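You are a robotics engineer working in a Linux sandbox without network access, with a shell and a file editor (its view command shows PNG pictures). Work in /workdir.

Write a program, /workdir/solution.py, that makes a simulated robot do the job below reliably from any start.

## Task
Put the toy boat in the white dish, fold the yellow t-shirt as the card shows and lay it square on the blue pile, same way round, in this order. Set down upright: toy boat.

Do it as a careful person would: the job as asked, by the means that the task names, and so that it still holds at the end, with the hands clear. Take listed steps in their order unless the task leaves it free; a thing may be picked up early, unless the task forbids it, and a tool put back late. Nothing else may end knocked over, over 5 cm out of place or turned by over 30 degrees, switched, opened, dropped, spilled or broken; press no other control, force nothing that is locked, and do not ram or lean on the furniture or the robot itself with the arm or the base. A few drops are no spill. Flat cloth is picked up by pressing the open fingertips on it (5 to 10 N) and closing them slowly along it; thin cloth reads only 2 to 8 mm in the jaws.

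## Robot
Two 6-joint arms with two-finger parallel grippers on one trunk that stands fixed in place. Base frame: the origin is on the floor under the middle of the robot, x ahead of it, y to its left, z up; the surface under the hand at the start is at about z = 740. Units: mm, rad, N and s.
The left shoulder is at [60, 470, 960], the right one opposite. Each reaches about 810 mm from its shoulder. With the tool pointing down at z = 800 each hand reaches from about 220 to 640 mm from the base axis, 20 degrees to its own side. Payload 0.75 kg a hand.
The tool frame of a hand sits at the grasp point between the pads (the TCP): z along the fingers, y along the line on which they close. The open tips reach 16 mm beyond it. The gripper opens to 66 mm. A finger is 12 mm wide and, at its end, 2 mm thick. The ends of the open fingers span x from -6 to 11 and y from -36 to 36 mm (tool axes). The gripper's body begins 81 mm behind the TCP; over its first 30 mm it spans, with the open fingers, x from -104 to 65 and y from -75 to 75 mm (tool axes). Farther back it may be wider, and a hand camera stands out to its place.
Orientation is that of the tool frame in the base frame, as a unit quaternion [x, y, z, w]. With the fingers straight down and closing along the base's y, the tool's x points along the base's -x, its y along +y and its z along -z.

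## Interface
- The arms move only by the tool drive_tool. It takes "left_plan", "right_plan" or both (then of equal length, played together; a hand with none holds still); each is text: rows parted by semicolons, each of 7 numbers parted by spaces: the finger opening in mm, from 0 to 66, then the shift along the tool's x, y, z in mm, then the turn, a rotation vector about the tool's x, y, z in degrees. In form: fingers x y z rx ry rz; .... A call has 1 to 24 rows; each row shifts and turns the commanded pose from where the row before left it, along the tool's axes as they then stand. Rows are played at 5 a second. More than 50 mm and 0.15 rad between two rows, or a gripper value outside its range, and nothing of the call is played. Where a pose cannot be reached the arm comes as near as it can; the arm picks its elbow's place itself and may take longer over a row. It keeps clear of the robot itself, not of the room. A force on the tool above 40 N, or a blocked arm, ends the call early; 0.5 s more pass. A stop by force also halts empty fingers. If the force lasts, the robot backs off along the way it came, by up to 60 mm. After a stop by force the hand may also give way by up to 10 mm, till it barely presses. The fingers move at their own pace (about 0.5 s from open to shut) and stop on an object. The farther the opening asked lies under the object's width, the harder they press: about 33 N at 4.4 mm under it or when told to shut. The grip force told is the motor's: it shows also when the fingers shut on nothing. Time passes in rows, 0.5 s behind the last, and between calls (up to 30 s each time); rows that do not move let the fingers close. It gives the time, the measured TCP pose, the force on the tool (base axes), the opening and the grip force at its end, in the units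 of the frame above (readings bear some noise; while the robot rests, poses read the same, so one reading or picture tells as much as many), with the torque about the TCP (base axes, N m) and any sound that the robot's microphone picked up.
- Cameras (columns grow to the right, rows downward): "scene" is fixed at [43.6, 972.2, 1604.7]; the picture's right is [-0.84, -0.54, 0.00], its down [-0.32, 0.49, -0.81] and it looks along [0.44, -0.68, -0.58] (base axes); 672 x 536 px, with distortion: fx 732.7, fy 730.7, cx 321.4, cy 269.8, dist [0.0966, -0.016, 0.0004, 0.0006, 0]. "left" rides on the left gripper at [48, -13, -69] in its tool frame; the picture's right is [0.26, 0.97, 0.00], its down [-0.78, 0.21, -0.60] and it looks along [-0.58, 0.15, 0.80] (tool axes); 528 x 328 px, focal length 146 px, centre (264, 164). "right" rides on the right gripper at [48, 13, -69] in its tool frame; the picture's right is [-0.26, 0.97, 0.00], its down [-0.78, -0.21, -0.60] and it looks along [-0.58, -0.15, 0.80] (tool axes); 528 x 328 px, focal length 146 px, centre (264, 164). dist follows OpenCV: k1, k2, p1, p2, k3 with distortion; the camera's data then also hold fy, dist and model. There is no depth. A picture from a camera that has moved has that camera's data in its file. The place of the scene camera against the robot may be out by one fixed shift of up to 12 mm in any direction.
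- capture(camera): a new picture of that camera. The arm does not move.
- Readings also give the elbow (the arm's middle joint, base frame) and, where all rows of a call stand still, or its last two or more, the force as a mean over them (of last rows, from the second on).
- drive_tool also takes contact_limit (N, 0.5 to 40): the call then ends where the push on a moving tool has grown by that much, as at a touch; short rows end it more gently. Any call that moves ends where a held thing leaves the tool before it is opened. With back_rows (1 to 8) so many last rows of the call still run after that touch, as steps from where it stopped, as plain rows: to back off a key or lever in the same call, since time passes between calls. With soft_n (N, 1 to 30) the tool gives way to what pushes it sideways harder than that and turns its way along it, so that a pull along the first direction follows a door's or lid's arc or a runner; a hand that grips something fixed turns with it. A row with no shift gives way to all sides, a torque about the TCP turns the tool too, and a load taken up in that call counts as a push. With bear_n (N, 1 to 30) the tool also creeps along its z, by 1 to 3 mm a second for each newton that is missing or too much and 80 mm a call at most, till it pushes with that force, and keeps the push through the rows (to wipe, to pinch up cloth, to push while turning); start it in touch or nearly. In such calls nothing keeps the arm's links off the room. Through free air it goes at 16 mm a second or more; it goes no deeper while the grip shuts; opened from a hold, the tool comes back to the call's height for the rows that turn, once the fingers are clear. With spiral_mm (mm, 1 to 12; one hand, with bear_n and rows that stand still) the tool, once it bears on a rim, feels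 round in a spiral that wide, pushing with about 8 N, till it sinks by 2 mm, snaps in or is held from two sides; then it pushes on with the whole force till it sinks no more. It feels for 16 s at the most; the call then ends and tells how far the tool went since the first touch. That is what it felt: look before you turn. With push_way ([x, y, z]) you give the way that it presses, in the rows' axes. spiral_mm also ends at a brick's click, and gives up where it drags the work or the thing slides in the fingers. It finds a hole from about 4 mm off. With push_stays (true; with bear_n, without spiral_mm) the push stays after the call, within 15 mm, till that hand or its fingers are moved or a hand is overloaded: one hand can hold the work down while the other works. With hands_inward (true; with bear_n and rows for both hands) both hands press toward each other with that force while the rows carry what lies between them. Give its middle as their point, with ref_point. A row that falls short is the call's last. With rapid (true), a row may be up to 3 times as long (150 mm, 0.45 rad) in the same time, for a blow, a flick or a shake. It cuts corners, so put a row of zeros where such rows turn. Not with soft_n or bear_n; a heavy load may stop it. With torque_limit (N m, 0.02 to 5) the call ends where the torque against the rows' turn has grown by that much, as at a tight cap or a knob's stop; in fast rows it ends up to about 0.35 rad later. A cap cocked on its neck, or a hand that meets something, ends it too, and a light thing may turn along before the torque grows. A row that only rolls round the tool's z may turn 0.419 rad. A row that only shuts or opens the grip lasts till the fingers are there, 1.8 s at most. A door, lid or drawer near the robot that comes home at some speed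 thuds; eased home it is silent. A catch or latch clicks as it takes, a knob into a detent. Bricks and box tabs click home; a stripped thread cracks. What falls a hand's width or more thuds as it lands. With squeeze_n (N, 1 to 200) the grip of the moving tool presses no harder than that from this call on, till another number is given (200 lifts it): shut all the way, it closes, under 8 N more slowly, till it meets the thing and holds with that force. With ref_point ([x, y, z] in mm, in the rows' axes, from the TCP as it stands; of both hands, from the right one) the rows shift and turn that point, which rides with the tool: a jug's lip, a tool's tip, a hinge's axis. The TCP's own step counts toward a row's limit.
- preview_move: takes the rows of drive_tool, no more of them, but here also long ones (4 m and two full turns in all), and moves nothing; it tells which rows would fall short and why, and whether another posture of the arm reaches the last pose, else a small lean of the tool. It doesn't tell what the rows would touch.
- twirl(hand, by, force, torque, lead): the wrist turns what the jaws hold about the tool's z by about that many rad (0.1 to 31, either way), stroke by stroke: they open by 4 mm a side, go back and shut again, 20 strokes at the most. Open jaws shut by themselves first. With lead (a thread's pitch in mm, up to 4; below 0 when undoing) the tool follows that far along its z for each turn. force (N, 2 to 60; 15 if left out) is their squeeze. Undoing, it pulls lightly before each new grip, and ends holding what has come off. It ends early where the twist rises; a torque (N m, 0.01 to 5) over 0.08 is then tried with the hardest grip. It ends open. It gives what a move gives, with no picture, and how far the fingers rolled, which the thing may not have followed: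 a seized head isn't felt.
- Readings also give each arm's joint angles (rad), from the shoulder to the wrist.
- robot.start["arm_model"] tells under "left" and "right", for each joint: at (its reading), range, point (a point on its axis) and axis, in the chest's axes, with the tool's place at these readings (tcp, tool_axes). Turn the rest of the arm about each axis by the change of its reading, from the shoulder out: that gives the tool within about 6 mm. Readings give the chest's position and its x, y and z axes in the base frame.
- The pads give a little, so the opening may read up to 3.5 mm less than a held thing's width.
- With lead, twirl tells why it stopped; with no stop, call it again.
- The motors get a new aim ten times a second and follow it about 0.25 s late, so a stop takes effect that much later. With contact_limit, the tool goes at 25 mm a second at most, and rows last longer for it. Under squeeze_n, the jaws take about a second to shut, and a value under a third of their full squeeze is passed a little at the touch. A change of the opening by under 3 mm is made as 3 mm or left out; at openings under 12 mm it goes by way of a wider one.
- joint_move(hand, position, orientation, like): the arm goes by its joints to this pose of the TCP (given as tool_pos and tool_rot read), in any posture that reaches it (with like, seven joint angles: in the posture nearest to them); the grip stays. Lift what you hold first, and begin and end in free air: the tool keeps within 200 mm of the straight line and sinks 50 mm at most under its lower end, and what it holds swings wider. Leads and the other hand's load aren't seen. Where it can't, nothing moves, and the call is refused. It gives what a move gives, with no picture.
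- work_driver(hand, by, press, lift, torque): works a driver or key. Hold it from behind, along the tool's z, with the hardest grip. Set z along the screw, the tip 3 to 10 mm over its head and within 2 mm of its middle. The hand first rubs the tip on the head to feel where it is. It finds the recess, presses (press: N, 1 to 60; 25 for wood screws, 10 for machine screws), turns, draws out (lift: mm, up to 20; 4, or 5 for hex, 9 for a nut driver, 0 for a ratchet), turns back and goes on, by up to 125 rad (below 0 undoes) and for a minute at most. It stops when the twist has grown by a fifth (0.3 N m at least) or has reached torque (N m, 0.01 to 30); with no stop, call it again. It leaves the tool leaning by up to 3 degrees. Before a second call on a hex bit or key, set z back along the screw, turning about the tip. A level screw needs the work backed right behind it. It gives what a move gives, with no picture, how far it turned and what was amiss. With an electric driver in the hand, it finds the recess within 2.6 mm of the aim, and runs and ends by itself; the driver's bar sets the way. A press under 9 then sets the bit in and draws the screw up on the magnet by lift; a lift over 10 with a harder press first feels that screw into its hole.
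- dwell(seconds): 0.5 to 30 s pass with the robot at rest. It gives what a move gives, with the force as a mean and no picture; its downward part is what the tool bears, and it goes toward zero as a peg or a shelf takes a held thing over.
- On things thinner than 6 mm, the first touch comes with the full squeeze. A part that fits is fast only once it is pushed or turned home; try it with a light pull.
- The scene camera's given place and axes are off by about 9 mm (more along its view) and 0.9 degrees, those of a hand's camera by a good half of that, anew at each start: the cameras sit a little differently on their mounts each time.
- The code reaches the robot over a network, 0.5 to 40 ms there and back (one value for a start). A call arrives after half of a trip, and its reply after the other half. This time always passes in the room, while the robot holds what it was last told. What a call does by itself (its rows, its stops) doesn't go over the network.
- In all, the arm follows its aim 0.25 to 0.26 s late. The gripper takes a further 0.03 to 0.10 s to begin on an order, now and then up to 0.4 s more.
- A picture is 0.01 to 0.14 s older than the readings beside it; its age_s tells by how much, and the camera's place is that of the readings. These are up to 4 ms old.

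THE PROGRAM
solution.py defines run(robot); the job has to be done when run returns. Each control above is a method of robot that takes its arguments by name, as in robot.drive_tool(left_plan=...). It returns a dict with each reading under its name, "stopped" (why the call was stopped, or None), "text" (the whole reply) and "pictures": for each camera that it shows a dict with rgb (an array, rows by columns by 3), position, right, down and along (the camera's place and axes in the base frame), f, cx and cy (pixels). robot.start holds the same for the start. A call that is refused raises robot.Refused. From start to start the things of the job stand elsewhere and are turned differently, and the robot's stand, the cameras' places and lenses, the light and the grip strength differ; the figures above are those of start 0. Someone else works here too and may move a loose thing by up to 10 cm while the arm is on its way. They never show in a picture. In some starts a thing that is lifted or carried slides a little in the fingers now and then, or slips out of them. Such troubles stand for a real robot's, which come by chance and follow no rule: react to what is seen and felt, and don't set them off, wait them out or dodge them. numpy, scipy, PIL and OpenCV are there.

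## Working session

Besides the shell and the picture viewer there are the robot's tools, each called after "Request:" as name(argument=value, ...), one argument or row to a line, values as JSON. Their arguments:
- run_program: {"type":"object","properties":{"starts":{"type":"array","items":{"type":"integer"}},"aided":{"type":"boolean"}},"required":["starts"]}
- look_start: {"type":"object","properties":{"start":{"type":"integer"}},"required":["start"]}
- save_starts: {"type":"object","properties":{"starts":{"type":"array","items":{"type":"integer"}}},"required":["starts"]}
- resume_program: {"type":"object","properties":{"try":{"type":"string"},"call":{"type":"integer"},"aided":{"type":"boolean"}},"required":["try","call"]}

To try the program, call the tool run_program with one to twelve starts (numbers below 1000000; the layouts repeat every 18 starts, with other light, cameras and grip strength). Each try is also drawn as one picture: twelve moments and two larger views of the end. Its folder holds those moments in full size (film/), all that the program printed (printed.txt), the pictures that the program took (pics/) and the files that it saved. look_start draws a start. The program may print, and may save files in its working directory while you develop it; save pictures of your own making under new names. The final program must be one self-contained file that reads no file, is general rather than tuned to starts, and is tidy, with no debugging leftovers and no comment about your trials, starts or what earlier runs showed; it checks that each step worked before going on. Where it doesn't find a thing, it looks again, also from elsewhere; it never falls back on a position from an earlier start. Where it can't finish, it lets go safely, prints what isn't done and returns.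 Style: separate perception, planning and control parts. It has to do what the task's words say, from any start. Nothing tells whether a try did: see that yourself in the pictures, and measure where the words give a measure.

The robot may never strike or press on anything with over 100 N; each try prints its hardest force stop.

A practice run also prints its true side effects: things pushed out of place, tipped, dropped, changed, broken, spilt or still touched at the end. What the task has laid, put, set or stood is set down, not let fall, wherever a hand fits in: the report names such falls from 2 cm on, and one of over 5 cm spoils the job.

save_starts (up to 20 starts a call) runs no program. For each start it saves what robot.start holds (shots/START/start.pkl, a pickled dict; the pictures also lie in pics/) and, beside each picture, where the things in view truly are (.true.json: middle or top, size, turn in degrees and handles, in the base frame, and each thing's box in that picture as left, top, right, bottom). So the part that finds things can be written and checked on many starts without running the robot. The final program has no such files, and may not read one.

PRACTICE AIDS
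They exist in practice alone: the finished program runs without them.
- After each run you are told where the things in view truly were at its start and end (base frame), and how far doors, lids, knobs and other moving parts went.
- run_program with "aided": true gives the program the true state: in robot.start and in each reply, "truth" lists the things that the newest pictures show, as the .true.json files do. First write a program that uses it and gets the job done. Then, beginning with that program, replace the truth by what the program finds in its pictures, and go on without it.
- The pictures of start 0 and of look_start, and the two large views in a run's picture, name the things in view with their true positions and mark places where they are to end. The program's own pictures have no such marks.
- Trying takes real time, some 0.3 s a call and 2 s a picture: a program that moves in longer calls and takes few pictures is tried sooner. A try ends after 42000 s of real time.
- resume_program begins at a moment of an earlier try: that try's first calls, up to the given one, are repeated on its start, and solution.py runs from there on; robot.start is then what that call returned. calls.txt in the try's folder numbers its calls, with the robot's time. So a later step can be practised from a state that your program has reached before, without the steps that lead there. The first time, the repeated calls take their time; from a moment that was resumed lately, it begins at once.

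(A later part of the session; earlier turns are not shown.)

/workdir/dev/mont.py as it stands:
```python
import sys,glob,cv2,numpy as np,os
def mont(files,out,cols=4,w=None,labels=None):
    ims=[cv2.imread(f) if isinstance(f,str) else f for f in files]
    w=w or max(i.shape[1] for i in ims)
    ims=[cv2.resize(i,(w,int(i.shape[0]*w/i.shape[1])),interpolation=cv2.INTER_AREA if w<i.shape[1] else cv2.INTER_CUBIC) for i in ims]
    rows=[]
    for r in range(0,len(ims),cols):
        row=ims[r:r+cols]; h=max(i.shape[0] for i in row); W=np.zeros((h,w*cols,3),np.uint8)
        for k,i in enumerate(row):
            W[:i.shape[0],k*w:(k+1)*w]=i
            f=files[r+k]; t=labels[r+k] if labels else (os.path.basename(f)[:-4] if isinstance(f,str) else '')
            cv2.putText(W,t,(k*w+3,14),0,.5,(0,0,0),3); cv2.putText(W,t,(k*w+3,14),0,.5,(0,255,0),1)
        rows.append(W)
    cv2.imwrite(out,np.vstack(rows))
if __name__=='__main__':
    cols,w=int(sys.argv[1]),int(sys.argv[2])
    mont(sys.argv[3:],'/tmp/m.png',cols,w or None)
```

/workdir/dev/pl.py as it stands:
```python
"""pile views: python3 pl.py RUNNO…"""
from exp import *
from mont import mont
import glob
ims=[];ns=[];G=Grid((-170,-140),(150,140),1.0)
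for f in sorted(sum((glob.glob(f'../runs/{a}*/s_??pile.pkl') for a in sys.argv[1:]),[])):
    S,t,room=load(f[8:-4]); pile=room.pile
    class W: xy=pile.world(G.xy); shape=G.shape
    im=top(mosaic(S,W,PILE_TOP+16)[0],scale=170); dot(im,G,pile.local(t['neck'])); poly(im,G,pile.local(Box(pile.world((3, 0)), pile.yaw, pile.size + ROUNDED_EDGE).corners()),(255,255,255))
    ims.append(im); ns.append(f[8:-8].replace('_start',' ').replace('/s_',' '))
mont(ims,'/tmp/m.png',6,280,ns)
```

```bash
cd /workdir/dev; cat src/p45_find.py src/p47_shirt.py; cat exp.py
```

```text
# ======================================================================================
# Perception: the things on the table
# ======================================================================================

class Placed:
    """Converts between the table's axes and those of a thing with a `centre` and a `yaw`."""

    def local(self, points):
        return turned(np.asarray(points)[..., :2] - self.centre, -self.yaw)

    def world(self, points):
        return self.centre + turned(points, self.yaw)


class Frame(Placed, namedtuple("Frame", "centre yaw")):
    """Level axes."""


class Box(Placed, namedtuple("Box", "centre yaw size")):
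    """A level rectangle; its first side runs along `yaw`."""

    @classmethod
    def around(cls, points):
        centre, size, angle = cv2.minAreaRect(np.asarray(points, np.float32))
        box = cls(np.array(centre), np.radians(angle), np.array(size))
        return box if size[0] >= size[1] else cls(box.centre, box.yaw + np.pi / 2, box.size[::-1])

    def reversed(self):
        return self._replace(yaw=wrap(self.yaw + np.pi))

    def corners(self, margin=0.0):
        return self.world(np.array([[1, 1], [1, -1], [-1, -1], [-1, 1]]) * (self.size / 2 + margin))

    def distance(self, points):
        """Distance to the rectangle's outline, negative inside it."""
        beyond = np.abs(self.local(points)) - self.size / 2
        return norm(np.maximum(beyond, 0)) + np.minimum(beyond.max(axis=-1), 0)


def excess(picture, channel, over):
    """By which share of it one colour channel exceeds another."""
    return (picture[..., channel] - picture[..., over]) / (np.maximum(picture[..., channel], 0) + 0.05)


def is_red(picture):
    return excess(picture, 0, 1) > 0.45


def is_blue(picture):
    return excess(picture, 2, 0) > 0.3


def is_yellow(picture):
    return (excess(picture, 1, 2) > 0.37) & ~is_red(picture)


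def blobs(mask):
    labels, count = ndimage.label(mask)
    return [labels == label for label in range(1, count + 1)]


def hull(grid, mask):
    return cv2.convexHull(grid.xy[mask].astype(np.float32))[:, 0].astype(float)


ROOM = Grid((40, -860), (960, 700), 4.0)
BENCH = Grid((120, -620), (840, 580), 2.5)
DISH_SIZE, DISH_CORNER = np.array([121.0, 96.0]), 18.0
DECK_Z = TABLE_Z + 15
HULL_PLAN = [(-29.5, 12.5), (8, 13.5), (30, 2), (30, -2), (8, -13.5), (-29.5, -12.5)]
CABIN_PLAN = [(-22, 9.5), (3.5, 9.5), (3.5, -9.5), (-22, -9.5)]


def find_table(shots):
    """The outline of the table top."""
    picture, _ = mosaic(shots, ROOM, TABLE_Z)
    level = picture.max(axis=2)
    pale = (level > 0.55) & (level - picture.min(axis=2) < 0.16 * level)
    top = largest(ROOM.opened(pale | is_blue(picture) | is_yellow(picture), 24))
    return hull(ROOM, top) if top.any() else None


def find_card(points):
    """The ground that the leaning card stands on, from points on its printed face."""
    points = points[(points[:, 2] > TABLE_Z + 40) & (points[:, 2] < TABLE_Z + 280) & (norm(points[:, :2]) < 1200)]
    if len(points) < 60:
        return None
    trios = points[np.random.default_rng(0).integers(len(points), size=(300, 3))]
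    normals = np.cross(trios[:, 1] - trios[:, 0], trios[:, 2] - trios[:, 0])
    near = np.abs(((points[:, None] - trios[:, 0]) * unit(normals)).sum(axis=2)) < 8
    face = points[near[:, np.argmax(near.sum(axis=0) * (norm(normals) > 1))]]
    middle = face.mean(axis=0)
    normal = np.linalg.svd(face - middle, full_matrices=False)[2][2]
    normal *= np.sign(-normal[:2] @ middle[:2])
    back = -unit(normal[:2])
    foot = middle[:2] - back * (middle[2] - TABLE_Z) * normal[2] / norm(normal[:2])
    low, high = np.percentile((face[:, :2] - foot) @ left_of(back), [1, 99])
    return Box(foot + back * 85 + left_of(back) * (low + high) / 2, heading(back), np.array([170, high - low + 90]))


def find_pile(shots, z):
    """The top shirt of the blue pile; the box's yaw points to its collar."""
    rough = largest(ROOM.opened(is_blue(mosaic(shots, ROOM, z)[0]), 32))
    if ROOM.area(rough) < 15000:
        return None
    grid = Grid.around(ROOM.xy[rough].mean(axis=0), 210, 1.5)
    picture, _ = mosaic(shots, grid, z)
    blue = largest(grid.opened(is_blue(picture), 4))
    lit = picture[..., 2] > 0.55 * np.median(picture[blue, 2])
    top = ndimage.binary_fill_holes(largest(grid.opened(blue & lit, 4)))
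    pile = Box.around(grid.xy[top])
    along, across = np.moveaxis(pile.local(grid.xy), -1, 0)
    neckline = grid.fill(hull(grid, top)) & ~top & (np.abs(across) < pile.size[1] / 4)
    return pile if np.sign(along[neckline]).sum() > 0 else pile.reversed()


def whiteness(shots, grid):
    """How bright the table is at the height of the dish's rim, and where that is seen."""
    picture, quality = mosaic(shots, grid, TABLE_Z + 18)
    return cv2.GaussianBlur(picture.min(axis=2), None, 0.7), quality > 0


def along_sides(box, margin):
    """Points along each of a box's four sides, so far outside them."""
    corners = box.corners(margin)
    return np.linspace(corners, np.roll(corners, 1, axis=0), 14)[2:-2]


def find_dish(shots, grid, keep_out):
    """The place where the dish's outline best follows a sharp step from bright inside to darker outside."""
    white, seen = whiteness(shots, grid)
    fine, coarse = (cv2.GaussianBlur(np.log(np.maximum(white, 0.3)), None, blur / grid.cell) for blur in (1.5, 6.0))
    slope = np.array(np.gradient(fine - coarse, grid.cell)) * (grid.depth(seen & (white > 0.35)) > 4)
    slope /= np.hypot(*slope) + 0.012
    allowed = np.all([thing.distance(grid.xy) > 30 for thing in keep_out], axis=0)
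    stencil, best, best_match = Grid.around((0, 0), 80, grid.cell), None, 0.44
    for yaw, corner in itertools.product(np.radians(np.arange(0, 180, 4)), (DISH_CORNER, DISH_CORNER + 1.5)):
        outside = Box(np.zeros(2), yaw, DISH_SIZE - 2 * DISH_CORNER).distance(stencil.xy) - corner
        band = np.exp(-(outside / 2) ** 2)
        inward = -np.array(np.gradient(outside, grid.cell)) * band / band.sum()
        match = sum(cv2.filter2D(slope[k], -1, inward[k], borderType=cv2.BORDER_CONSTANT) for k in (0, 1)) * allowed
        if match.max() > best_match:
            best, best_match = Box(grid.xy.reshape(-1, 2)[match.argmax()], yaw, DISH_SIZE), match.max()
    DBG.match = best_match  #DBG
    return best


def rim_shows(shot, dish):
    """Whether the dish is still in its place, from a close picture that shows only part of it."""
    grid = Grid.around(dish.centre, 110, 1.0)
    white, seen = whiteness([shot], grid)
    across = np.array([along_sides(dish, margin) for margin in range(-14, 15, 2)])
    shown = (grid.sample(seen & (white > 0.35), across) > 0.99).all(axis=0)
    profile = grid.sample(white, across[:, shown])
    steps = (profile[:-3] / profile[3:]).max(axis=0)
    print('rim', shown.sum(), np.round(np.percentile(steps, [10, 30, 50, 70]) * 100) if shown.any() else None)  #DBG
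    return shown.sum() < 5 or np.median(steps) > 1.2


def boat_stencil(grid, yaw, slant):
    """Where an upright boat shows red at its deck's level; `slant` is how far a point seems to move for each mm up."""
    def outline(plan, rise):
        points = turned(plan, yaw)
        return grid.fill(cv2.convexHull(np.float32([*points, *(points + slant * rise)]))[:, 0])

    return np.float32(outline(HULL_PLAN, TABLE_Z - DECK_Z) & ~outline(CABIN_PLAN, 12))


def find_boat(shots, grid):
    """The boat, from a red blob of its size that isn't a print on the shirt; or None. Its yaw points to the bow."""
    picture, _ = mosaic(shots, grid, DECK_Z)
    hulls = []
    for blob in blobs(grid.closed(is_red(picture), 10)):
        if grid.area(blob) > 200:
            box = Box.around(grid.xy[blob])
            around = np.abs(box.distance(grid.xy) - 12) < 8
            if 25 < box.size[0] < 100 and 12 < box.size[1] < 60 and is_yellow(picture[around]).mean() < 0.5:
                hulls.append(box)
    if not hulls:
        return None
    rough = max(hulls, key=lambda box: box.size.prod()).centre
    near, stencil = Grid.around(rough, 70, 1.0), Grid.around((0, 0), 42, 1.0)
    shot = max(shots, key=lambda shot: flatten(shot, near, DECK_Z)[1].mean())
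    red, sight = np.float32(is_red(flatten(shot, near, DECK_Z)[0])), at_height(rough, DECK_Z) - shot.position
    yaws = np.radians(np.arange(-180, 180, 4))
    match = np.array([cv2.matchTemplate(red, boat_stencil(stencil, yaw, -sight[:2] / sight[2]), cv2.TM_CCORR_NORMED)
                      for yaw in yaws])
    turn, *cell = np.unravel_index(match.argmax(), match.shape)
    DBG.match = match.max()  #DBG
    boat = Box(near.xy[tuple(cell)] - stencil.low, yaws[turn], np.ptp(HULL_PLAN, axis=0))
    boat.upright = match.max() > 0.8
    return boat


def find_yellow(shots, room, z):
    """Where the yellow shirt lies, as a mask on the ROOM grid."""
    yellow = is_yellow(mosaic(shots, ROOM, z)[0]) & (room.card.distance(ROOM.xy) > 0)
    yellow &= ROOM.depth(ROOM.fill(room.table)) > -40
    return ndimage.binary_fill_holes(largest(ROOM.closed(ROOM.opened(yellow, 8), 8)))


Room = namedtuple("Room", "table card pile dish")


def find_room(shots, points):
    """The things that the arms must keep clear of; None if one of them isn't found."""
    table, card, pile = find_table(shots), find_card(points), find_pile(shots, PILE_TOP)
    if table is None or card is None or pile is None:
        return None
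    dish = find_dish(shots, BENCH, [card, pile])
    return dish and Room(table, card, pile, dish)


# ======================================================================================
# Perception: the yellow shirt
# ======================================================================================
# The shirt's frame has its origin between the collar's tips; u runs to the hem, v to the left.

LENGTH, HALF_WIDTH, ARMPIT = 432.0, 158.0, 185.0
CLOTH = Grid((60, -620), (780, 520), 2.0)


def traced(corners, spacing=10.0):
    """Evenly spaced points along a polyline."""
    corners = np.asarray(corners, float)
    way = np.concatenate([[0], np.cumsum(norm(np.diff(corners, axis=0)))])
    at = np.linspace(0, way[-1], int(way[-1] / spacing) + 2)
    return np.column_stack([np.interp(at, way, corners[:, k]) for k in (0, 1)])


def mirrored(points):
    return np.asarray(points, float) * [1, -1]


HALF_COLLAR = traced([(13, 0), (10, 25), (1, 49), (15, 65)], 5)
COLLAR = np.vstack([HALF_COLLAR, mirrored(HALF_COLLAR)])
SHOULDER_SEAM = traced([(20, 75), (30, 100), (42, 130)])
SIDE_SEAM = traced([(ARMPIT + 20, HALF_WIDTH), (LENGTH - 30, HALF_WIDTH)])
HEM = traced([(LENGTH, -130), (LENGTH, 130)])
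FLAT_OUTLINE = np.vstack([COLLAR, SHOULDER_SEAM, mirrored(SHOULDER_SEAM), SIDE_SEAM, mirrored(SIDE_SEAM), HEM])


HEM_END = np.vstack([HEM, SIDE_SEAM[-12:], mirrored(SIDE_SEAM[-12:])])
HEM_PANEL = Grid((LENGTH - 130, -130), (LENGTH - 34, 130), 4.0).xy.reshape(-1, 2)

Grasp = namedtuple("Grasp", "point inward facing", defaults=(None,))


def hem_frame(left, right):
    """The frame of a shirt with the hem's corners at these points."""
    yaw = heading(left - right) - np.pi / 2
    return Frame((left + right) / 2 - LENGTH * direction(yaw), yaw)


def outline_of(mask):
    """Points round a mask on the CLOTH grid, 4 mm apart and anticlockwise, and the inward normal at each."""
    cells = max(cv2.findContours(mask.astype(np.uint8), cv2.RETR_EXTERNAL, cv2.CHAIN_APPROX_NONE)[0], key=len)
    ring = CLOTH.xy[cells[:, 0, 1], cells[:, 0, 0]]
    ring = ndimage.gaussian_filter1d(traced(np.vstack([ring, ring[:1]]), 4.0)[:-1], 2.0, axis=0, mode="wrap")
    return ring, turned(unit(np.roll(ring, -2, axis=0) - np.roll(ring, 2, axis=0)), np.pi / 2)


def folded_box(mask, yaw):
    """The rectangle that the edges of a folded shirt follow, with its long sides about along `yaw`."""
    ring, inward = outline_of(CLOTH.fill(hull(CLOTH, CLOTH.opened(mask, 6))))
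    for _ in range(3):
        askew = wrap(2 * (heading(inward.T) - yaw) + np.pi) / 2
        yaw += np.average(askew, weights=np.exp(-(askew / 0.3) ** 2))
    low, high = np.percentile(turned(ring, -yaw), [7, 93], axis=0)
    return Box(turned((low + high) / 2, yaw), yaw, high - low)


def blue_mask(shots, z):
    picture, quality = mosaic(shots, CLOTH, z)
    return CLOTH.opened(is_blue(picture) & (quality > 0), 2)


def yellow_mask(shots, z):
    picture, quality = mosaic(shots, CLOTH, z)
    return CLOTH.opened(is_yellow(picture) & (quality > 0), 2)


def find_neckline(shots, pile, z):
    """The middle of the dark, arched seam round the collar's front, on a shirt that lies on the pile; or None."""
    grid = Grid.around(pile.world((60, 0)), 140, 1.5)
    picture, quality = mosaic(shots, grid, z)
    shade, cloth = shade_of(picture), grid.depth(is_yellow(picture) & (quality > 0)) > 4
    if not cloth.any():
        return None
    groove = cv2.GaussianBlur(shade, None, 2.6) - cv2.GaussianBlur(shade, None, 1.0)
    groove = np.tanh(groove / (3 * np.median(np.abs(groove[cloth])) + 1e-6)) * cloth
    stencil, angles = Grid.around((0, 0), 90, grid.cell), np.linspace(-1.35, 1.35, 60)
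    best, best_match = None, 0.5
    for turn, depth, half_width in itertools.product(np.arange(-0.24, 0.25, 0.06), range(34, 59, 6), range(52, 65, 4)):
        arch = turned(np.column_stack([depth * (1 - np.cos(angles)), half_width * np.sin(angles)]), pile.yaw + turn)
        line = np.exp(-(cKDTree(traced(arch, 1.0)).query(stencil.xy, distance_upper_bound=5)[0] / 1.5) ** 2)
        match = cv2.filter2D(groove, -1, line / line.sum(), borderType=cv2.BORDER_CONSTANT)
        if match.max() > best_match:
            best, best_match = grid.xy.reshape(-1, 2)[match.argmax()] + arch.mean(axis=0), match.max()
    return best


def shade_of(picture):
    return np.log(np.maximum(picture[..., :2].mean(axis=2), 0.02))


def slopes(function):
    """The Jacobian of a function that is only smooth over whole millimetres."""
    return lambda x: np.array([function(x + h) - function(x - h) for h in np.eye(len(x))]).T / 2


class Cloth:
    """The yellow shirt as seen from above. Its outline is what the pictures agree on at height z."""

    def __init__(self, shots, room, z):
        self.shots, self.z = shots, z  #DBG
        own = (room.card.distance(CLOTH.xy) > 0) & (room.dish.distance(CLOTH.xy) > -5)
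        off_pile = room.pile.distance(CLOTH.xy) > 12
        votes, prints, weights = np.zeros((3,) + CLOTH.shape)
        for shot in shots:
            picture, quality = flatten(shot, CLOTH, z)
            yellow = CLOTH.opened(is_yellow(picture) & own & (quality > 0), 2)
            coloured = is_red(picture) & own | is_blue(picture) & off_pile
            printed = coloured & (CLOTH.depth(yellow) > -30) & (room.dish.distance(CLOTH.xy) > 0)
            shirt = CLOTH.closed(yellow | printed, 4)
            shirt |= (CLOTH.depth(CLOTH.depth(shirt) > -70) > 70) & (CLOTH.depth(CLOTH.opened(printed, 4)) > -80)
            votes += quality * ndimage.binary_fill_holes(shirt)
            prints += quality * printed
            weights += quality
        self.mask = ndimage.binary_fill_holes(largest(CLOTH.opened(votes > 0.72 * weights, 4)))
        self.printed = CLOTH.area(self.mask & (prints > 0.4 * weights))
        self.depth_map = CLOTH.depth(self.mask)
        self.points = CLOTH.xy[self.mask]
        picture = mosaic(shots, CLOTH, z)[0]
        self.shade = shade_of(picture)
        self.emblem = CLOTH.xy[largest(is_red(picture) & own & (self.depth_map > -25) & (self.shade > -2.5))]
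        if CLOTH.area(self.mask) < 8000:
            raise Mishap("the shirt is not where it was expected")

    def depth(self, points):
        return CLOTH.sample(self.depth_map, points, -500.0)

    def fit(self, outline, guess):
        """The frame near `guess` that lays the outline's points best onto the cloth's edge."""
        def misses(x):
            return self.depth(Frame(x[:2], x[2] / 200).world(outline))

        x = np.append(guess.centre, guess.yaw * 200)
        for scale in (25.0, 8.0, 3.0):
            x = least_squares(misses, x, loss="cauchy", f_scale=scale, jac=slopes(misses)).x
        return Frame(x[:2], x[2] / 200)

    def agreement(self, outline, frame, within=9.0):
        """The share of an outline that lies on the cloth's edge."""
        return np.mean(np.abs(self.depth(frame.world(outline))) < within)

    def creasing(self, points):
        """How strongly folds show in the shading at these points; about 0.04 for smooth cloth."""
        relief = cv2.GaussianBlur(self.shade, None, 1.0) - cv2.GaussianBlur(self.shade, None, 4.0)
        return np.percentile(np.abs(CLOTH.sample(relief, points)), 97)

    def stitched_edge(self):
        """The longest stretch of the outline that has a hem's stitching beside it, as points."""
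        ring, inward = outline_of(self.mask)
        shade = CLOTH.sample(self.shade, ring[:, None] + inward[:, None] * np.arange(1.0, 27.0)[:, None])
        line = np.minimum(shade[:, :-10], shade[:, 10:]) - shade[:, 5:-5]
        line = ndimage.median_filter(ndimage.uniform_filter1d(line, 5, axis=0, mode="wrap").max(axis=1), 9, mode="wrap")
        bend = np.abs(wrap(np.roll(heading(inward.T), 4) - np.roll(heading(inward.T), -4)))
        stitched = (line > 0.022) & (bend < 0.6)
        start = np.argmin(stitched)
        return np.roll(ring, -start, axis=0)[largest(np.roll(stitched, -start))]

    def tips(self, least=0.1):
        """The corners and lobes that stick out, as (tip, inward direction, sharpness)."""
        cover = cv2.filter2D(self.mask.astype(np.float32), -1, CLOTH.disc(44) / CLOTH.disc(44).sum())
        rim = CLOTH.xy[self.mask & (self.depth_map < 3)]
        sharpness = 0.5 - CLOTH.sample(cover, rim)
        found = []
        for k in np.argsort(-sharpness):
            if sharpness[k] > least and all(norm(rim[k] - tip) > 55 for tip, _, _ in found):
                near = self.points[norm(self.points - rim[k]) < 44]
                found.append((rim[k], heading(near.mean(axis=0) - rim[k]), sharpness[k]))
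        return found

    def fitted_hem(self):
        """The shirt's frame by the outline of a smooth hem and the side seams next to it, or None."""
        best, best_score = None, 0.85
        for (a, _, _), (b, _, _) in itertools.permutations(self.tips(), 2):
            if 1.6 * HALF_WIDTH < norm(a - b) < 2.2 * HALF_WIDTH:
                frame = hem_frame(a, b)
                score = np.mean(self.depth(frame.world(HEM_PANEL)) > 0) ** 2
                if score > 0.6:
                    frame = self.fit(HEM_END, frame)
                    score *= self.agreement(HEM_END, frame, 14.0) * min(0.06 / self.creasing(frame.world(HEM_PANEL)), 1)
                    if score > best_score:
                        best, best_score = frame, score
        return best

    def stitched_hem(self):
        """The shirt's frame by stitching that runs from one corner to another, farther than on a cuff; or None."""
        stitches, tips = self.stitched_edge(), np.array([tip for tip, _, _ in self.tips()])
        if len(stitches) < 45 or len(tips) < 2:
            return None
        gaps = norm(tips[:, None] - stitches[[-1, 0]])
        left, right = tips[gaps.argmin(axis=0)]
        return hem_frame(left, right) if gaps.min(axis=0).max() < 90 and 215 < norm(left - right) < 345 else None

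    def edge(self, frame, u, side):
        """How far the cloth reaches to one side of a frame's axis at u (side +1: left, -1: right)."""
        local = frame.local(self.points)
        return (side * local[np.abs(local[:, 0] - u) < 6, 1]).max(initial=0.0)

    def farthest(self, way, among=None, band=18.0):
        """A point just inside the cloth where it reaches out farthest in a direction."""
        points = self.points if among is None else self.points[among]
        reach = points @ unit(way)
        tip = points[np.argmax(reach)]
        return points[(reach > reach.max() - band) & (norm(points - tip) < 2.5 * band)].mean(axis=0)


import sys; sys.path.insert(0,'/workdir/dev')
from harness import *
from core import *
from viz import *
import traceback,core
class _Room:
    def __new__(c,*a): return Room(*(a[:3]+a[-1:]))
class _U(pickle.Unpickler):
    def find_class(s,m,n): return _Room if n=='Room' else super().find_class(m,n)
def unp(f): return _U(open(f,'rb')).load()
WORK=Grid((120,-460),(720,480),1.25)
def overview(B,R,tag,c=-140,z=745):
    S=[]
    for x in (250,490):
        S+=B.look({'left':np.array([x,c+150,z]),'right':np.array([x,c-150,z])},400,0.0)
    save(B,R,tag,S,z); return S
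def save(B,R,tag,S,z=745):
    m,q=mosaic(S,WORK,z); im=top(m,scale=170); axes(im,WORK); t=R.truth.get('yellow t-shirt')
    if t:
        for i,p in enumerate(t['own_corners']): dot(im,WORK,p,t=str(i))
        dot(im,WORK,t['neck'],t='n')
    cv2.imwrite(f'm_{tag}.png',im)
    slim=[]
    for s in S:
        import copy; s=copy.copy(s); s.colour=s.colour.astype(np.float16); s.free=s.free.astype(np.float16); slim.append(s)
    pickle.dump((slim,t,B.room),open(f's_{tag}.pkl','wb'))
    R.say(tag,{k:v for k,v in (t or {}).items() if k not in('box','name','corners')})
def scene(R,tag):
    p=R.capture(camera='scene')['pictures']['scene']; cv2.imwrite(f'v_{tag}.png',np.asarray(p['rgb'])[...,::-1])
def prefix(robot,boat=True):
    R=Spy(robot); B=Bench(R); S=B.survey(); pickle.dump(B.dump+(R.truth,),open('survey.pkl','wb')); R.say('surveyed')
    pickle.dump((B.eyes.errors,B.eyes.free,B.eyes.tint,B.room),open('bench.pkl','wb'))
    if boat:
        try: BoatJob(B,S).run()
        except Exception: traceback.print_exc(file=sys.stdout)
        R.say('boat done',R.truth.get('toy boat'))
    return R,B,S
def keys(R):
    t=R.truth['yellow t-shirt']; return np.array(t['own_corners']),np.array(t['neck']),np.array(t['centre'])

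def resumed(robot,src):
    R=Spy(robot); R.start=R.dwell(seconds=0.5); B=Bench(R)
    E,free,tint,B.room=unp(f'/workdir/runs/{src}/bench.pkl'); pickle.dump((E,free,tint,B.room),open('bench.pkl','wb'))
    B.arms.set_offsets({h:E[h][:6] for h in HANDS}); ey=Eyes.__new__(Eyes); ey.arms,ey.errors,ey.free,ey.tint=B.arms,E,free,tint; B.eyes=ey
    R.capture(camera='left'); R.capture(camera='right')
    return R,B,ClothHands(B)
def two(x,y,s,z): return {'left':np.array([x,y+s/2,z],float),'right':np.array([x,y-s/2,z],float)}
def arc(C,ends,height,step=22,n=6,zend=752):
    t=C.tips(); L=[]
    for a in np.linspace(0,np.pi,n+1)[1:]:
        L.append(C.leg({h:at_height(t[h][:2]+(ends[h][:2]-t[h][:2])*(1-np.cos(a))/2,745+(zend-745)*min(1,2*a/np.pi)+(height[h] if isinstance(height,dict) else height)*np.sin(a)) for h in ends},step))
    return L
def near(B,R,tag,p=(400,-150),hand='right'):
    S=B.look({hand:np.array([p[0]-110,p[1],745.])},400,0.0)+B.look({hand:np.array([p[0]+110,p[1],745.])},400,0.0); save(B,R,tag,S); return S
def ymask(S,grid=WORK,z=748):
    m,q=mosaic(S,grid,z); return ndimage.binary_fill_holes(largest(grid.closed(grid.opened(is_yellow(m)&(q>0),3),4)))
def one(B,R,tag,p,d=330,hand='right',z=748):
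    S=B.look({hand:at_height(p,745.)},d,0.0); save(B,R,tag,S,z); return S
V=lambda *a: np.array(a,float)
RUN=int(os.getcwd().split('/')[-1].split('_')[0]) if '_start' in os.getcwd() else 0
def show(R,tag,cl,S,B,marks=(),lines=()):
    G=Grid((120,-520),(720,420),1.5) if 'pile' not in tag and tag!='st' else Grid(B.room.pile.centre-(160,250),B.room.pile.centre+(160,250),0.8); m,q=mosaic(S,G,cl.z if hasattr(cl,'z') else 750); im=top(m,scale=170); axes(im,G); t=R.truth.get('yellow t-shirt')
    if t:
        for i,p in enumerate(t['own_corners']): dot(im,G,p,t=str(i))
        dot(im,G,t['neck'],t='n')
    for p in marks: dot(im,G,p,(255,0,0),3)
    for L in lines:
        for p in L: dot(im,G,p,(0,150,0),1)
    cv2.imwrite(f'm_{tag}.png',im); import copy; slim=[]
    for s in S:
        s=copy.copy(s); s.colour=s.colour.astype(np.float16); s.free=s.free.astype(np.float16); slim.append(s)
    pickle.dump((slim,t,B.room),open(f's_{tag}.pkl','wb'))
    R.say(tag,*[(t or {}).get(k) for k in('own_corners','neck','top_z')])
def load(f):
    S,t,room=unp(f'/workdir/runs/{f}.pkl')
    for s in S: s.colour=s.colour.astype(np.float32); s.free=s.free.astype(np.float32)
    return S,t,room

def hook(R,B):
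    n=[0]
    def sh(tag,cl,marks=(),lines=()):
        n[0]+=1; show(R,f'{n[0]:02d}{tag}',cl,cl.shots,B,marks,lines)
    def sc(tag):
        n[0]+=1; scene(R,f'{n[0]:02d}{tag}'); t=R.truth.get('yellow t-shirt') or {}
        R.say(tag,t.get('own_corners'),t.get('neck'),*[B.arms.tip(h) for h in HANDS],list(B.arms.opening.values()))
    def hs(tag):
        S=[B.eyes.shoot(h) for h in HANDS]; pickle.dump((S,R.truth.get('yellow t-shirt'),B.room),open(f'h_{tag}.pkl','wb'))
    DBG.show=sh; DBG.scene=sc; DBG.R=R; DBG.hands=hs
def stereo(R,B,tag='st'):
    p=B.room.pile; S=[]
    for u,v,dyaw in ((-70,60,0),(-70,-60,0),(0,0,0),(-110,0,0)):
        S+=B.look({'left':at_height(p.world((u,v)),800.)},290,p.yaw+dyaw)
    show(R,tag,None,S,B); R.say('pile',R.truth.get('folded blue t-shirt'))

def whole(robot,attempts=1,variant=None,stop=None,force=(),real=1e9):
    R=Spy(robot); R.limit=real; n=[0]
    def judge(share,flaw):
        n[0]+=1; R.say('JUDGE',n[0],round(share,2),flaw)
        if n[0]>=attempts: core.PATIENCE_S=1.
        return 9. if n[0]==1 and R.no in force else share
    DBG.judge=judge; DBG.R=R; DBG.variant=R.no%3 if variant is None else variant; DBG.lift_first=R.no%2
    def surveyed():
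        B=DBG.bench; hook(R,B); pickle.dump((B.eyes.errors,B.eyes.free,B.eyes.tint,B.room),open('bench.pkl','wb')); R.say('surveyed',B.room.pile,R.truth.get('folded blue t-shirt'))
    DBG.surveyed=surveyed; DBG.trace=lambda: traceback.print_exc(file=sys.stdout)
    if stop: core.fold_and_stack=stop
    try: core.run(R)
    except Exception: traceback.print_exc(file=sys.stdout)
    try:
        B=DBG.bench
        if not stop: stereo(R,B); B.withdraw()
    except Exception: traceback.print_exc(file=sys.stdout)
    R.say('end',R.truth.get('toy boat'))
```

```bash
cd /workdir; for d in runs/029* runs/030* runs/031*; do [ -f $d/out.txt ] && { echo "== $d"; grep -E "^package|^  size|JUDGE|^pile" $d/out.txt | cut -c1-200 | grep -v "^pile"; }; done 2>/dev/null | head -170
```

```text
== runs/029_start12
package Box(centre=array([ 333.3, -164.4]), yaw=np.float64(0.3831236744623737), size=array([203.9, 204.1])) -3.4 [array([193.5,  67.2]), array([198.1, -85.5])]
  size [-4.6 16.6] out 8.362011598985603 emblem 100 [-74.2  23.8] crease 0.20338587
== runs/029_start13
package Box(centre=array([ 346.1, -185.4]), yaw=np.float64(0.45204856588061365), size=array([203.6, 188.5])) -3.0 [array([199.5,  58.9]), array([194.6, -78.5])]
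  size [-26.3  -0.4] out 5.401051017585715 emblem 227 [-83.9   9.3] crease 0.05448049
== runs/029_start14
== runs/029_start15
package Box(centre=array([ 342.4, -193.9]), yaw=np.float64(0.2468463059484502), size=array([209.4, 192.9])) -20.5 [array([192.2,  37.5]), array([ 161.3, -102.7])]
  size [-18.4   7.4] out 5.544974354963827 emblem 208 [-91.8   8. ] crease 0.06452682
== runs/029_start16
package Box(centre=array([ 346.6, -234.4]), yaw=np.float64(0.5402437003805713), size=array([198. , 186.9])) -4.7 [array([189.6,  49.2]), array([180.9, -84.9])]
  size [-38.7   4.4] out 1.4185998310097574 emblem 226 [-85.2  12.2] crease 0.063457154
== runs/029_start17
package Box(centre=array([ 356.3, -220.5]), yaw=np.float64(0.5116939252329948), size=array([220.9, 216.8])) -6.2 [array([182.3,  55. ]), array([ 180.5, -114.7])]
  size [-28.2  53.7] out 5.110679552078537 emblem 104 [-91.3  19.5] crease 0.07699274
== runs/029_start18
package Box(centre=array([ 335.4, -180.1]), yaw=np.float64(0.4098787094149629), size=array([222. , 200.1])) -5.9 [array([191.7,  64.4]), array([196.2, -89.9])]
  size [-26.4  31.5] out 2.566844077785234 emblem 187 [-89.1   9.7] crease 0.05499324
== runs/029_start19
package Box(centre=array([ 348.2, -208.5]), yaw=np.float64(0.6069598356944448), size=array([214.4, 189.6])) -0.7 [array([194. ,  65.8]), array([197.8, -77. ])]
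  size [-26.9   5.7] out 3.0470929060976886 emblem 229 [-89.6   9.5] crease 0.07147281
== runs/029_start20
== runs/029_start21
== runs/029_start22
== runs/029_start23
package Box(centre=array([ 348.5, -167.5]), yaw=np.float64(0.3560937447944205), size=array([217.5, 206.6])) -9.6 [array([203.3,  57.4]), array([ 195.4, -106.3])]
  size [-3.7 17.5] out 6.478568538710661 emblem 196 [-68.7  19.8] crease 0.05881639
== runs/030_start24
package Box(centre=array([ 356.9, -159.3]), yaw=np.float64(0.48114849205124816), size=array([225.9, 199.8])) 0.2 [array([204.4,  72.4]), array([215.1, -66.8])]
  size [-17.1  18.2] out 4.036440630616227 emblem 158 [-80.9  19.9] crease 0.06841518
== runs/030_start25
package Box(centre=array([ 354.4, -188.3]), yaw=np.float64(0.36497667760233493), size=array([216.8, 186.5])) -5.8 [array([210.3,  53.7]), array([205. , -85.2])]
  size [-6.7  7.4] out 6.217796311466202 emblem 186 [-89.5   7.7] crease 0.045222145
== runs/030_start26
package Box(centre=array([ 350.4, -173.3]), yaw=np.float64(0.48082438790896903), size=array([215.1, 188.4])) 0.3 [array([195.8,  68.3]), array([207.3, -71.9])]
  size [-8.  6.] out 3.0128497515901387 emblem 224 [-85.9  11.7] crease 0.058581427
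== runs/030_start27
package Box(centre=array([ 354.4, -170.9]), yaw=np.float64(0.2808352493636962), size=array([212.4, 192.1])) -7.9 [array([209.2,  55.5]), array([199. , -86.6])]
  size [-12.2  10.9] out 3.0390144322763177 emblem 249 [-88.6   8.5] crease 0.054847717
== runs/030_start28
package Box(centre=array([ 361.6, -174.1]), yaw=np.float64(0.4527739861890103), size=array([207.3, 189.4])) -2.4 [array([210.8,  53. ]), array([203.1, -84.6])]
  size [-18.3  10.4] out 1.8510388378921618 emblem 223 [-85.   12.5] crease 0.060216174
== runs/030_start29
== runs/030_start30
== runs/030_start31
== runs/030_start32
package Box(centre=array([ 329.2, -207.6]), yaw=np.float64(0.5085003301814025), size=array([206.1, 185.1])) 0.3 [array([198.7,  59.5]), array([201.8, -77.4])]
  size [-18.4   4.4] out 3.96179717702735 emblem 228 [-85.9  15.1] crease 0.06954468
== runs/030_start35
package Box(centre=array([ 364.6, -181. ]), yaw=np.float64(0.3638447231538987), size=array([211.6, 191.8])) -7.8 [array([205.6,  54.8]), array([201.9, -89.7])]
  size [-0.6 40.3] out 6.3747538755941235 emblem 201 [-58.8  35.5] crease 0.066568576
== runs/030_start39
== runs/030_start40
== runs/031_start36
package Box(centre=array([ 373.7, -173. ]), yaw=np.float64(0.43004986227194403), size=array([222.8, 194.5])) -4.5 [array([215. ,  57.8]), array([216.1, -73.7])]
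  size [ 6.3 -2.1] edges [ 5.1 -8.3 -8.  13.6] sides -22.024532 9.9894285 neck [76.7 -7.5] [25.1 88.1 57.1 10.7  1.9]
[258 t=314.5 r=2722] JUDGE 1 0.88 its edges are not on the pile's
package Box(centre=array([ 345.6, -136.5]), yaw=np.float64(0.3611562608153763), size=array([221.4, 179.2])) -6.4 [array([216.7,  45.5]), array([209.2, -78.5])]
  size [ -1.1 -10.7] edges [  0.9  -7.5 -12.8   4.8] sides -21.667746 6.1963487 neck [76.1  6.3] [42.7 86.7 73.5 23.2 60.6]
[537 t=666.8 r=6673] JUDGE 2 0.87 its edges are not on the pile's
== runs/031_start37
package Box(centre=array([ 371.2, -167.8]), yaw=np.float64(0.5144137446633842), size=array([224.1, 188.2])) -0.6 [array([220. ,  57.1]), array([220.6, -71.8])]
  size [ 2.3 -1.2] edges [-7.8 -6.4  6.2  8.3] sides -20.39443 8.724698 neck [69.3 -7. ] [ 9.4 81.6 37.4 42.1 11.3]
[246 t=293.8 r=2775] JUDGE 1 0.82 its edges are not on the pile's
== runs/031_start38
package Box(centre=array([ 370., -167.]), yaw=np.float64(0.5372712619522612), size=array([224.1, 190.5])) 1.5 [array([213.8,  56.4]), array([221.4, -63.3])]
  size [ 6.1 -6.6] edges [-12.6  -8.8   5.8  14.7] sides -32.51616 5.310467 neck [70.  13.9] [ 26.3 130.1  28.3  24.   68.3]
[224 t=268.6 r=2582] JUDGE 1 1.3 its edges are not on the pile's
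package Box(centre=array([ 358.5, -160.9]), yaw=np.float64(0.3495818606841985), size=array([225.3, 184.2])) -4.1 [array([214.4,  51.4]), array([219.3, -78. ])]
  size [ 3.3 -3.7] edges [ -8.2 -10.2   4.6  13.5] sides -16.349981 5.0978646 neck [68.4 -7.5] [14.7 65.4  0.7 26.1 30.5]
[472 t=588.2 r=6397] JUDGE 2 0.65 its edges are not on the pile's
== runs/031_start41
package Box(centre=array([ 358.5, -167.4]), yaw=np.float64(0.4553545494119502), size=array([220.1, 177.9])) -0.3 [array([209.2,  55.1]), array([217.5, -66.9])]
  size [  8.4 -12.7] edges [-11.5 -12.9  -1.7  20.8] sides -17.829239 -0.24607143 neck [74.9 11.5] [50.9 83.3 40.6 13.3 65.4]
[234 t=286.3 r=2848] JUDGE 1 0.83 its edges are not on the pile's
== runs/031_start43
package Box(centre=array([ 365.4, -158.1]), yaw=np.float64(0.36816559185360304), size=array([224.2, 189.2])) -3.8 [array([215.3,  53.5]), array([220.1, -71.2])]
  size [  3.3 -10.4] edges [-2.  -9.5 -8.4 12.8] sides -13.633117 -0.571079 neck [74.  10.1] [41.6 54.5  2.7 18.  39.2]
[219 t=277.3 r=2717] JUDGE 1 0.55 its edges are not on the pile's
== runs/031_start47
package Box(centre=array([ 375.8, -202. ]), yaw=np.float64(0.43021135250689846), size=array([220.7, 203.3])) -9.1 [array([219.8,  43.4]), array([ 202.7, -103.8])]
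  size [-4.2 10. ] edges [  6.4 -37.9   2.2  32.1] sides -23.938976 10.538921 neck [78.3 26.7] [ 39.9 151.6  75.7  50.2 143.9]
[255 t=326.9 r=3260] JUDGE 1 1.52 its edges are not on the pile's
package Box(centre=array([ 354.8, -188.9]), yaw=np.float64(0.49070382881131935), size=array([223.4, 183.6])) -2.6 [array([214.6,  53.9]), array([213. , -71.5])]
  size [10.5 -2. ] edges [ 2.5 -4.4 -4.6 14.8] sides -14.86693 5.3479137 neck [72.6 24.9] [ 41.9  59.5  17.9  45.4 108.1]
[647 t=842.8 r=8268] JUDGE 2 1.08 its collar doesn't show in the middle
== runs/031_start48
package Box(centre=array([ 356.2, -162.2]), yaw=np.float64(0.390891912218981), size=array([222.1, 184.6])) -4.5 [array([219.3,  49.4]), array([217.6, -72.5])]
  size [-4.2  5.3] edges [  3.8 -18.9   1.5  14.7] sides -25.576593 6.581577 neck [66.4 27.7] [ 21.1 102.3   7.8  38.8 114.1]
[223 t=269.7 r=2409] JUDGE 1 1.14 its collar doesn't show in the middle
== runs/031_start49
package Box(centre=array([ 372.3, -165. ]), yaw=np.float64(0.5118516036612895), size=array([238.4, 206.9])) 1.8 [array([210.4,  65.1]), array([237.6, -67.4])]
  size [-11.8  15. ] edges [  2.1 -24.1  11.9  11.2] sides -3.542513 15.174405 neck [ 62.8 -12.6] [59.8 96.4 62.6 57.8  inf]
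[243 t=296.5 r=3024] JUDGE 1 inf its collar doesn't show in the middle
package Box(centre=array([ 368.2, -156.5]), yaw=np.float64(0.28094421262926433), size=array([224.6, 210.1])) -12.5 [array([217. ,  49.9]), array([ 206.4, -107.9])]
  size [-8.9 24.7] edges [ 13.9 -31.3   9.9  21.7] sides -12.168117 13.783126 neck [69.1  1. ] [ 98.7 125.4  55.4  36.3  28.4]
[479 t=592.4 r=6438] JUDGE 2 1.25 its edges are not on the pile's
== runs/031_start50
package Box(centre=array([ 347.9, -180.8]), yaw=np.float64(0.42845819961226744), size=array([222.4, 187.8])) -2.1 [array([213. ,  54.9]), array([214.6, -72.7])]
  size [ 8.1 -6.7] edges [-1.7 -7.1 -5.1 15.1] sides -11.326372 3.1456473 neck [76.9  2.8] [32.5 60.2 26.1 11.1 24.2]
[243 t=292.7 r=2895] JUDGE 1 0.6 its edges are not on the pile's
== runs/031_start53
package Box(centre=array([ 360.6, -168.7]), yaw=np.float64(0.45902729046623564), size=array([220. , 188.6])) -6.6 [array([221.2,  45.8]), array([201.6, -82. ])]
  size [ 0.8 -2.6] edges [-0.1 -1.6 -3.1  1.7] sides -7.6963735 5.2906384 neck [74.  -8.4] [10.3 30.8 50.3 18.1  9.7]
[234 t=285.9 r=2607] JUDGE 1 0.5 it doesn't lie square on the pile
== runs/031_start57
[152 t=175.8 r=1091] JUDGE 1 inf a move would leave the arms' reach
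[251 t=313.5 r=2470] JUDGE 2 inf the cloth is out of reach
== runs/031_start58
package Box(centre=array([ 328.8, -199.5]), yaw=np.float64(0.41023613537565873), size=array([222.4, 212.1])) -0.5 [array([215.8,  72.1]), array([218. , -89.9])]
  size [ 0.8 19.1] edges [ 10.6 -18.    8.3  18.7] sides -0.07910243 10.611608 neck [71.9 -8.3] [76.2 74.8 24.5 35.9 21.8]
[220 t=270.0 r=2887] JUDGE 1 0.76 it is not the size of the others
package Box(centre=array([ 341.4, -201.3]), yaw=np.float64(0.4586140469000858), size=array([213.2, 181.7])) 0.3 [array([221.9,  49.6]), array([218.7, -71.2])]
  size [-10.4 -29.6] edges [-19.6 -14.4 -10.2   3.7] sides -30.829021 -8.813169 neck [79.4 -5.4] [118.3 123.3  32.2  50.5   5.4]
[531 t=676.9 r=7601] JUDGE 2 1.23 its edges are not on the pile's
```

```bash
cd /workdir/dev; cat t14.py; cat t51.py; cat t33.py; cat harness.py
```

```text
from mock import *
rng=np.random.default_rng(int(sys.argv[1]) if len(sys.argv)>1 else 0)
for s,room in {n%18:r for n,r in sorted(pickle.load(open('rooms2.pkl','rb')).items())}.items():
    R,B,C=bench(room); o=io.StringIO(); err=''; t0=time.time(); DBG.variant=s%3; DBG.lift_first=s%2; DBG.R=R; R.truth={}
    with contextlib.redirect_stdout(o):
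        try:
            S=Spreader(B,C); f=S.flat
            hf=Frame(np.array([720.,-150])+rng.normal(0,15,2),np.pi+rng.normal(0,0.2))
            S.lay_flat(plan_hem_grasps(fake(hf.world(SHIRT_FOOTPRINT)),room,hf,True)) if takeable(room,plan_hem_grasps(fake(hf.world(SHIRT_FOOTPRINT)),room,hf,True)) else print('nolay again')
            f=Frame(f.centre+rng.normal(0,8,2)+(8,-12),f.yaw+rng.normal(0.03,0.03))
            F=Folder(B,C,f)
            def look(outline):
                F.view(90); F.view(340)
                F.cloth=fake(F.frame.world(SHIRT_FOOTPRINT if outline is not STRIP_OUTLINE else [(0,93),(432,80),(432,-80),(0,-93),(100,-115),(150,-93)][:4]))
            F.look=look; F.sides(); F.trim(); F.hem(); f=F.frame
            box=Box(f.world((112,0)),f.yaw,V(222,182)); c=fake(box.corners()); c.shots=[]; C0=core.Cloth; core.Cloth=lambda *a: c
            pk=F.package(); core.Cloth=C0
            K=Stacker(B,C); K.find_pile=lambda covered=0: K.view(B.room.pile); K.turn_over(*pk); K.view(B.room.pile)
            d=B.room.pile.local(K.home.centre)[1] if K.home else 0
            p=B.room.pile; core.yellow_mask=lambda *a,it=iter([CLOTH.fill(p.corners())]): next(it,np.zeros(CLOTH.shape,bool))
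            K.clear(); K.return_pile(); B.withdraw()
            err=' off %.0f'%d+''.join(l for l in o.getvalue().splitlines() if 'again' in l)
        except Exception as e: err=' '.join(l.split(', in ')[-1] for l in traceback.format_exc().splitlines() if ', in ' in l)+repr(e)+o.getvalue()[-200:]
    print(s,f.centre,round(np.degrees(f.yaw)),'t %.0f held %.0f near %.0f'%(R.t,R.held,min([hand_gap(*p.values()) for p in R.trace]+[999])),round(time.time()-t0,1),err)
from mock import *
S,t,room=load('031_start57/s_13fold')
R,B,C=bench(room); DBG.R=R; R.truth={}
F=Folder(B,C,Frame(V(254.1,-249.7),np.radians(33.8))); F.cloth=Cloth(S,room,750.)
fr=F.frame
for hand,c in zip(HANDS,(V(405.8,47.7),V(403.3,-60.9))):
    g=Grasp(fr.world(c), fr.yaw + np.pi - MIRROR[hand] * 0.6, fr.yaw + MIRROR[hand] * 1.2)
    e=eased(room,hand,g,fr.yaw+np.pi); print(hand,g.point,e.point)
    for by in (0,12,24,36):
        ch=pinch_choices(room,hand,g._replace(point=g.point-direction(fr.yaw)*by),740.); print(by,[(round(c,2),round(np.degrees(yaw_of(p.R))),round(np.degrees(np.arccos(-p.R[2,2]))),round(headroom(p,room))) for c,p in ch[:12]])
try: F.hem()
except Exception: traceback.print_exc()
from exp import *
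from mont import mont
import io,contextlib
def hw(cl,room):
    f=cl.fitted_hem() or cl.stitched_hem()
    try: g=hem_grasps(cl,room,f,False); return int(norm(g['left'].point-g['right'].point))
    except Exception: return ''
D=pickle.load(open('states.pkl','rb')); ims=[];ns=[]
for k,(cl,t,room,prev,pic) in D.items():
    if k.endswith('flat') or (sys.argv[1]=='first')!=(prev is None): continue
    K=np.array(t['own_corners']+[t['neck']])[:,:2]
    if k.endswith('hem') and norm(K[0]-K[1])>290: continue
    with contextlib.redirect_stdout(io.StringIO()): g=plan_sleeve_grasps(cl,room,direction(0.56 if prev=='laid' else plan_open_lay(room).yaw),lambda:0)
    im=top(pic/170.,scale=170); lab=''
    for p in cl.stitched_edge(): dot(im,CLOTH,p,(0,150,0),1)
    for p,_,s in cl.tips(0.06): dot(im,CLOTH,p,(255,0,0),2)
    for h in g or ():
        dot(im,CLOTH,g[h].point,(255,0,255),5); d=norm(K-g[h].point); lab+=' %s%d'%('HHSSN'[d.argmin()],d.min())
    for i,p in enumerate(K): dot(im,CLOTH,p,r=1,t='HHSSn'[i])
    ims.append(im[50:310,170:520]); ns.append(k[1:].replace('_start','s').replace('/s_',' ')[:9]+' %d'%(CLOTH.area(cl.mask)/1000)+lab); print(ns[-1],str(prev)[:3],'hem',int(norm(K[0]-K[1])),'F'*bool(cl.fitted_hem()),'S'*bool(cl.stitched_hem()), hw(cl,room))
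mont(ims,'/tmp/m.png',7,285,ns)
import re,os,sys,time,pickle,json
os.environ['OMP_NUM_THREADS']=os.environ['OPENBLAS_NUM_THREADS']='1'
import numpy as np, cv2
cv2.setNumThreads(1)
np.set_printoptions(precision=1,suppress=True,linewidth=220)
class Spy:
    def __init__(s,robot):
        s._r=robot; s.start=robot.start; s.Refused=robot.Refused; s.n=0; s.t0=time.time(); s.t=robot.start.get('time_s',0)
        s.truth={}; s._truth(robot.start); s.f=open('calls.log','w',buffering=1); s.limit=1e9; s.tx=open('texts.log','w',buffering=1)
        sys.stdout=open('out.txt','w',buffering=1)
        s.no=int(os.getcwd().split('start')[-1].split('_')[0])
    def _truth(s,r):
        seen=set()
        for t in r.get('truth',[]):
            k=t['name']+('_top' if 'top' in t else '')
            if k=='folded blue t-shirt' and t['centre'][2]<760: continue
            s.truth[k]=t
    def __getattr__(s,name):
        f=getattr(s._r,name)
        def g(**kw):
            if time.time()-s.t0>s.limit: raise SystemExit
            r=f(**kw); s.n+=1; s._truth(r); s.t=r.get('time_s',s.t); s.last=r
            s.f.write(json.dumps(dict(n=s.n,name=name,real=round(time.time()-s.t0,1),kw=kw,r={k:v for k,v in r.items() if k not in('pictures','text','truth')},shirt=s.truth.get('yellow t-shirt') if name=='capture' else None))+'\n')
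            if name!='capture': s.tx.write(f'{s.n} {name} '+' '.join(k for k in kw if 'plan' not in k)+' | '+' / '.join(l for l in r.get('text','').split('\n') if not re.match(r'(left|right|chest|time_s|truth)[_ :]',l))[:600]+'\n')
            if r.get('stopped'): s.say('STOPPED',r['stopped'])
            return r
        return g
    def say(s,*a): print(f'[{s.n} t={s.t} r={time.time()-s.t0:.0f}]',*a)
```

```bash
cd /workdir/dev; python3 pl.py 031 2>&1 | tail -3; cat fr.py; cat ed.py; cat mock.py
```

```text
"""rectified fold stages: python3 dev/fr.py RUN…  -> /tmp/m.png ; rows = runs"""
import sys; sys.path.insert(0,'/workdir/dev')
from exp import *
import glob,re
rows=[]
for run in sys.argv[1:]:
    txt=open(f'/workdir/runs/{run}/out.txt').read().splitlines(); fr=None; ims=[]
    for l in txt:
        m=re.match(r'frame \[\s*(\S+)\s+(\S+?)\s*\] (\S+)',l)
        if m: fr=Frame(V(float(m[1]),float(m[2])),np.radians(float(m[3])))
        m=re.match(r'\[.*?\] (\d\d(fold|package)) ',l)
        if m and fr is not None:
            S,t,room=load(f'{run}/s_{m[1]}'); G=Grid((-30,-235),(460,235),1.6)
            class W: xy=fr.world(G.xy); shape=G.shape
            im=top(mosaic(S,W,750 if m[2]=='fold' else 756)[0],scale=170)
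            for u in range(0,451,25):
                for v in (-91,0,91): dot(im,G,V(u,v),(0,120,0),1)
            if t:
                for i,p in enumerate(t['own_corners']): dot(im,G,fr.local(p),t=str(i))
            cv2.putText(im,run[4:]+' '+m[1],(3,12),0,0.4,(0,0,255)); ims.append(im)
    rows.append(ims)
n=max(map(len,rows)); z=np.zeros_like([r for r in rows if r][0][0])
cv2.imwrite('/tmp/m.png',np.vstack([np.hstack(r+[z]*(n-len(r))) for r in rows]))
def sub(p,*pairs):
    p='/workdir/dev/src/'+p; s=open(p).read()
    for a,b in zip(pairs[::2],pairs[1::2]):
        assert a in s,(p,a[:60]); s=s.replace(a,b,1)
    open(p,'w').write(s)
def between(p,a,b,new):
    p='/workdir/dev/src/'+p; s=open(p).read(); i=s.index(a); j=s.index(b,i) if b else len(s)
    open(p,'w').write(s[:i]+new+s[j:])
from exp import *
import io,contextlib,core
class Fake:
    """A robot that follows its commands exactly; records the closest approach of the two grippers."""
    class Refused(Exception): pass
    def __init__(s):
        s.P={h:parked(h) for h in HANDS}; s.o={h:66. for h in HANDS}; s.t=0.; s.held=0.; s.start=s.last=s.reply(); s.near=1e9; s.lean=0; s.trace=[]
    def reply(s):
        r={'time_s':s.t,'stopped':None,'text':''}
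        for h in HANDS: r.update({h+'_tool_pos':s.P[h].p,h+'_tool_rot':Rotation.from_matrix(s.P[h].R).as_quat(),h+'_opening':max(s.o[h],3.),h+'_wrist_force':[0,0,0],h+'_grasp_force':0})
        s.last=r; return r
    def drive_tool(s,**kw):
        rows={h:[np.array(r.split(),float) for r in kw[h+'_plan'].split(';')] for h in HANDS if h+'_plan' in kw}
        n=len(list(rows.values())[0]); k=3 if kw.get('rapid') else 1; t=s.t
        for i in range(n):
            for h in rows:
                r=rows[h][i]; assert norm(r[1:4])<=50*k and np.radians(norm(r[4:]))<=0.15*k,(r,kw.keys())
                s.P[h]=Pose(s.P[h].p+s.P[h].R@r[1:4],s.P[h].R@from_rotvec(np.radians(r[4:]))); s.o[h]=r[0]
            b={h:[s.P[h].p+s.P[h].R@np.array(c) for c in itertools.product((-90,0,65),(-70,0,70),(-85,-130))] for h in HANDS}
            s.near=min(s.near,norm(np.array(b['left'])[:,None]-np.array(b['right'])).min()); s.trace.append(dict(s.P))
        s.t+=n*0.2+0.5
        if min(s.o.values())<1: s.held+=s.t-t
        return s.reply()
    def joint_move(s,hand,position,orientation):
        s.P[hand]=Pose(np.array(position),Rotation.from_quat(orientation).as_matrix()); s.t+=0.8; return s.reply()
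def bench(room):
    R=Fake(); B=Bench(R); B.room=room; B.arms.adrift=set()
    class E:
        def shoot(s,h): return None
    B.eyes=E(); DBG.show=lambda *a,**k:None; DBG.scene=lambda *a:None
    return R,B,ClothHands(B)
def fake(poly):
    c=Cloth.__new__(Cloth); c.mask=CLOTH.fill(np.asarray(poly,float)); c.points=CLOTH.xy[c.mask]; c.depth_map=CLOTH.depth(c.mask); return c
rooms=unp('/workdir/dev/rooms.pkl'); DBG.variant=0
DBG.hands=lambda *a:None; DBG.lift_first=0
```

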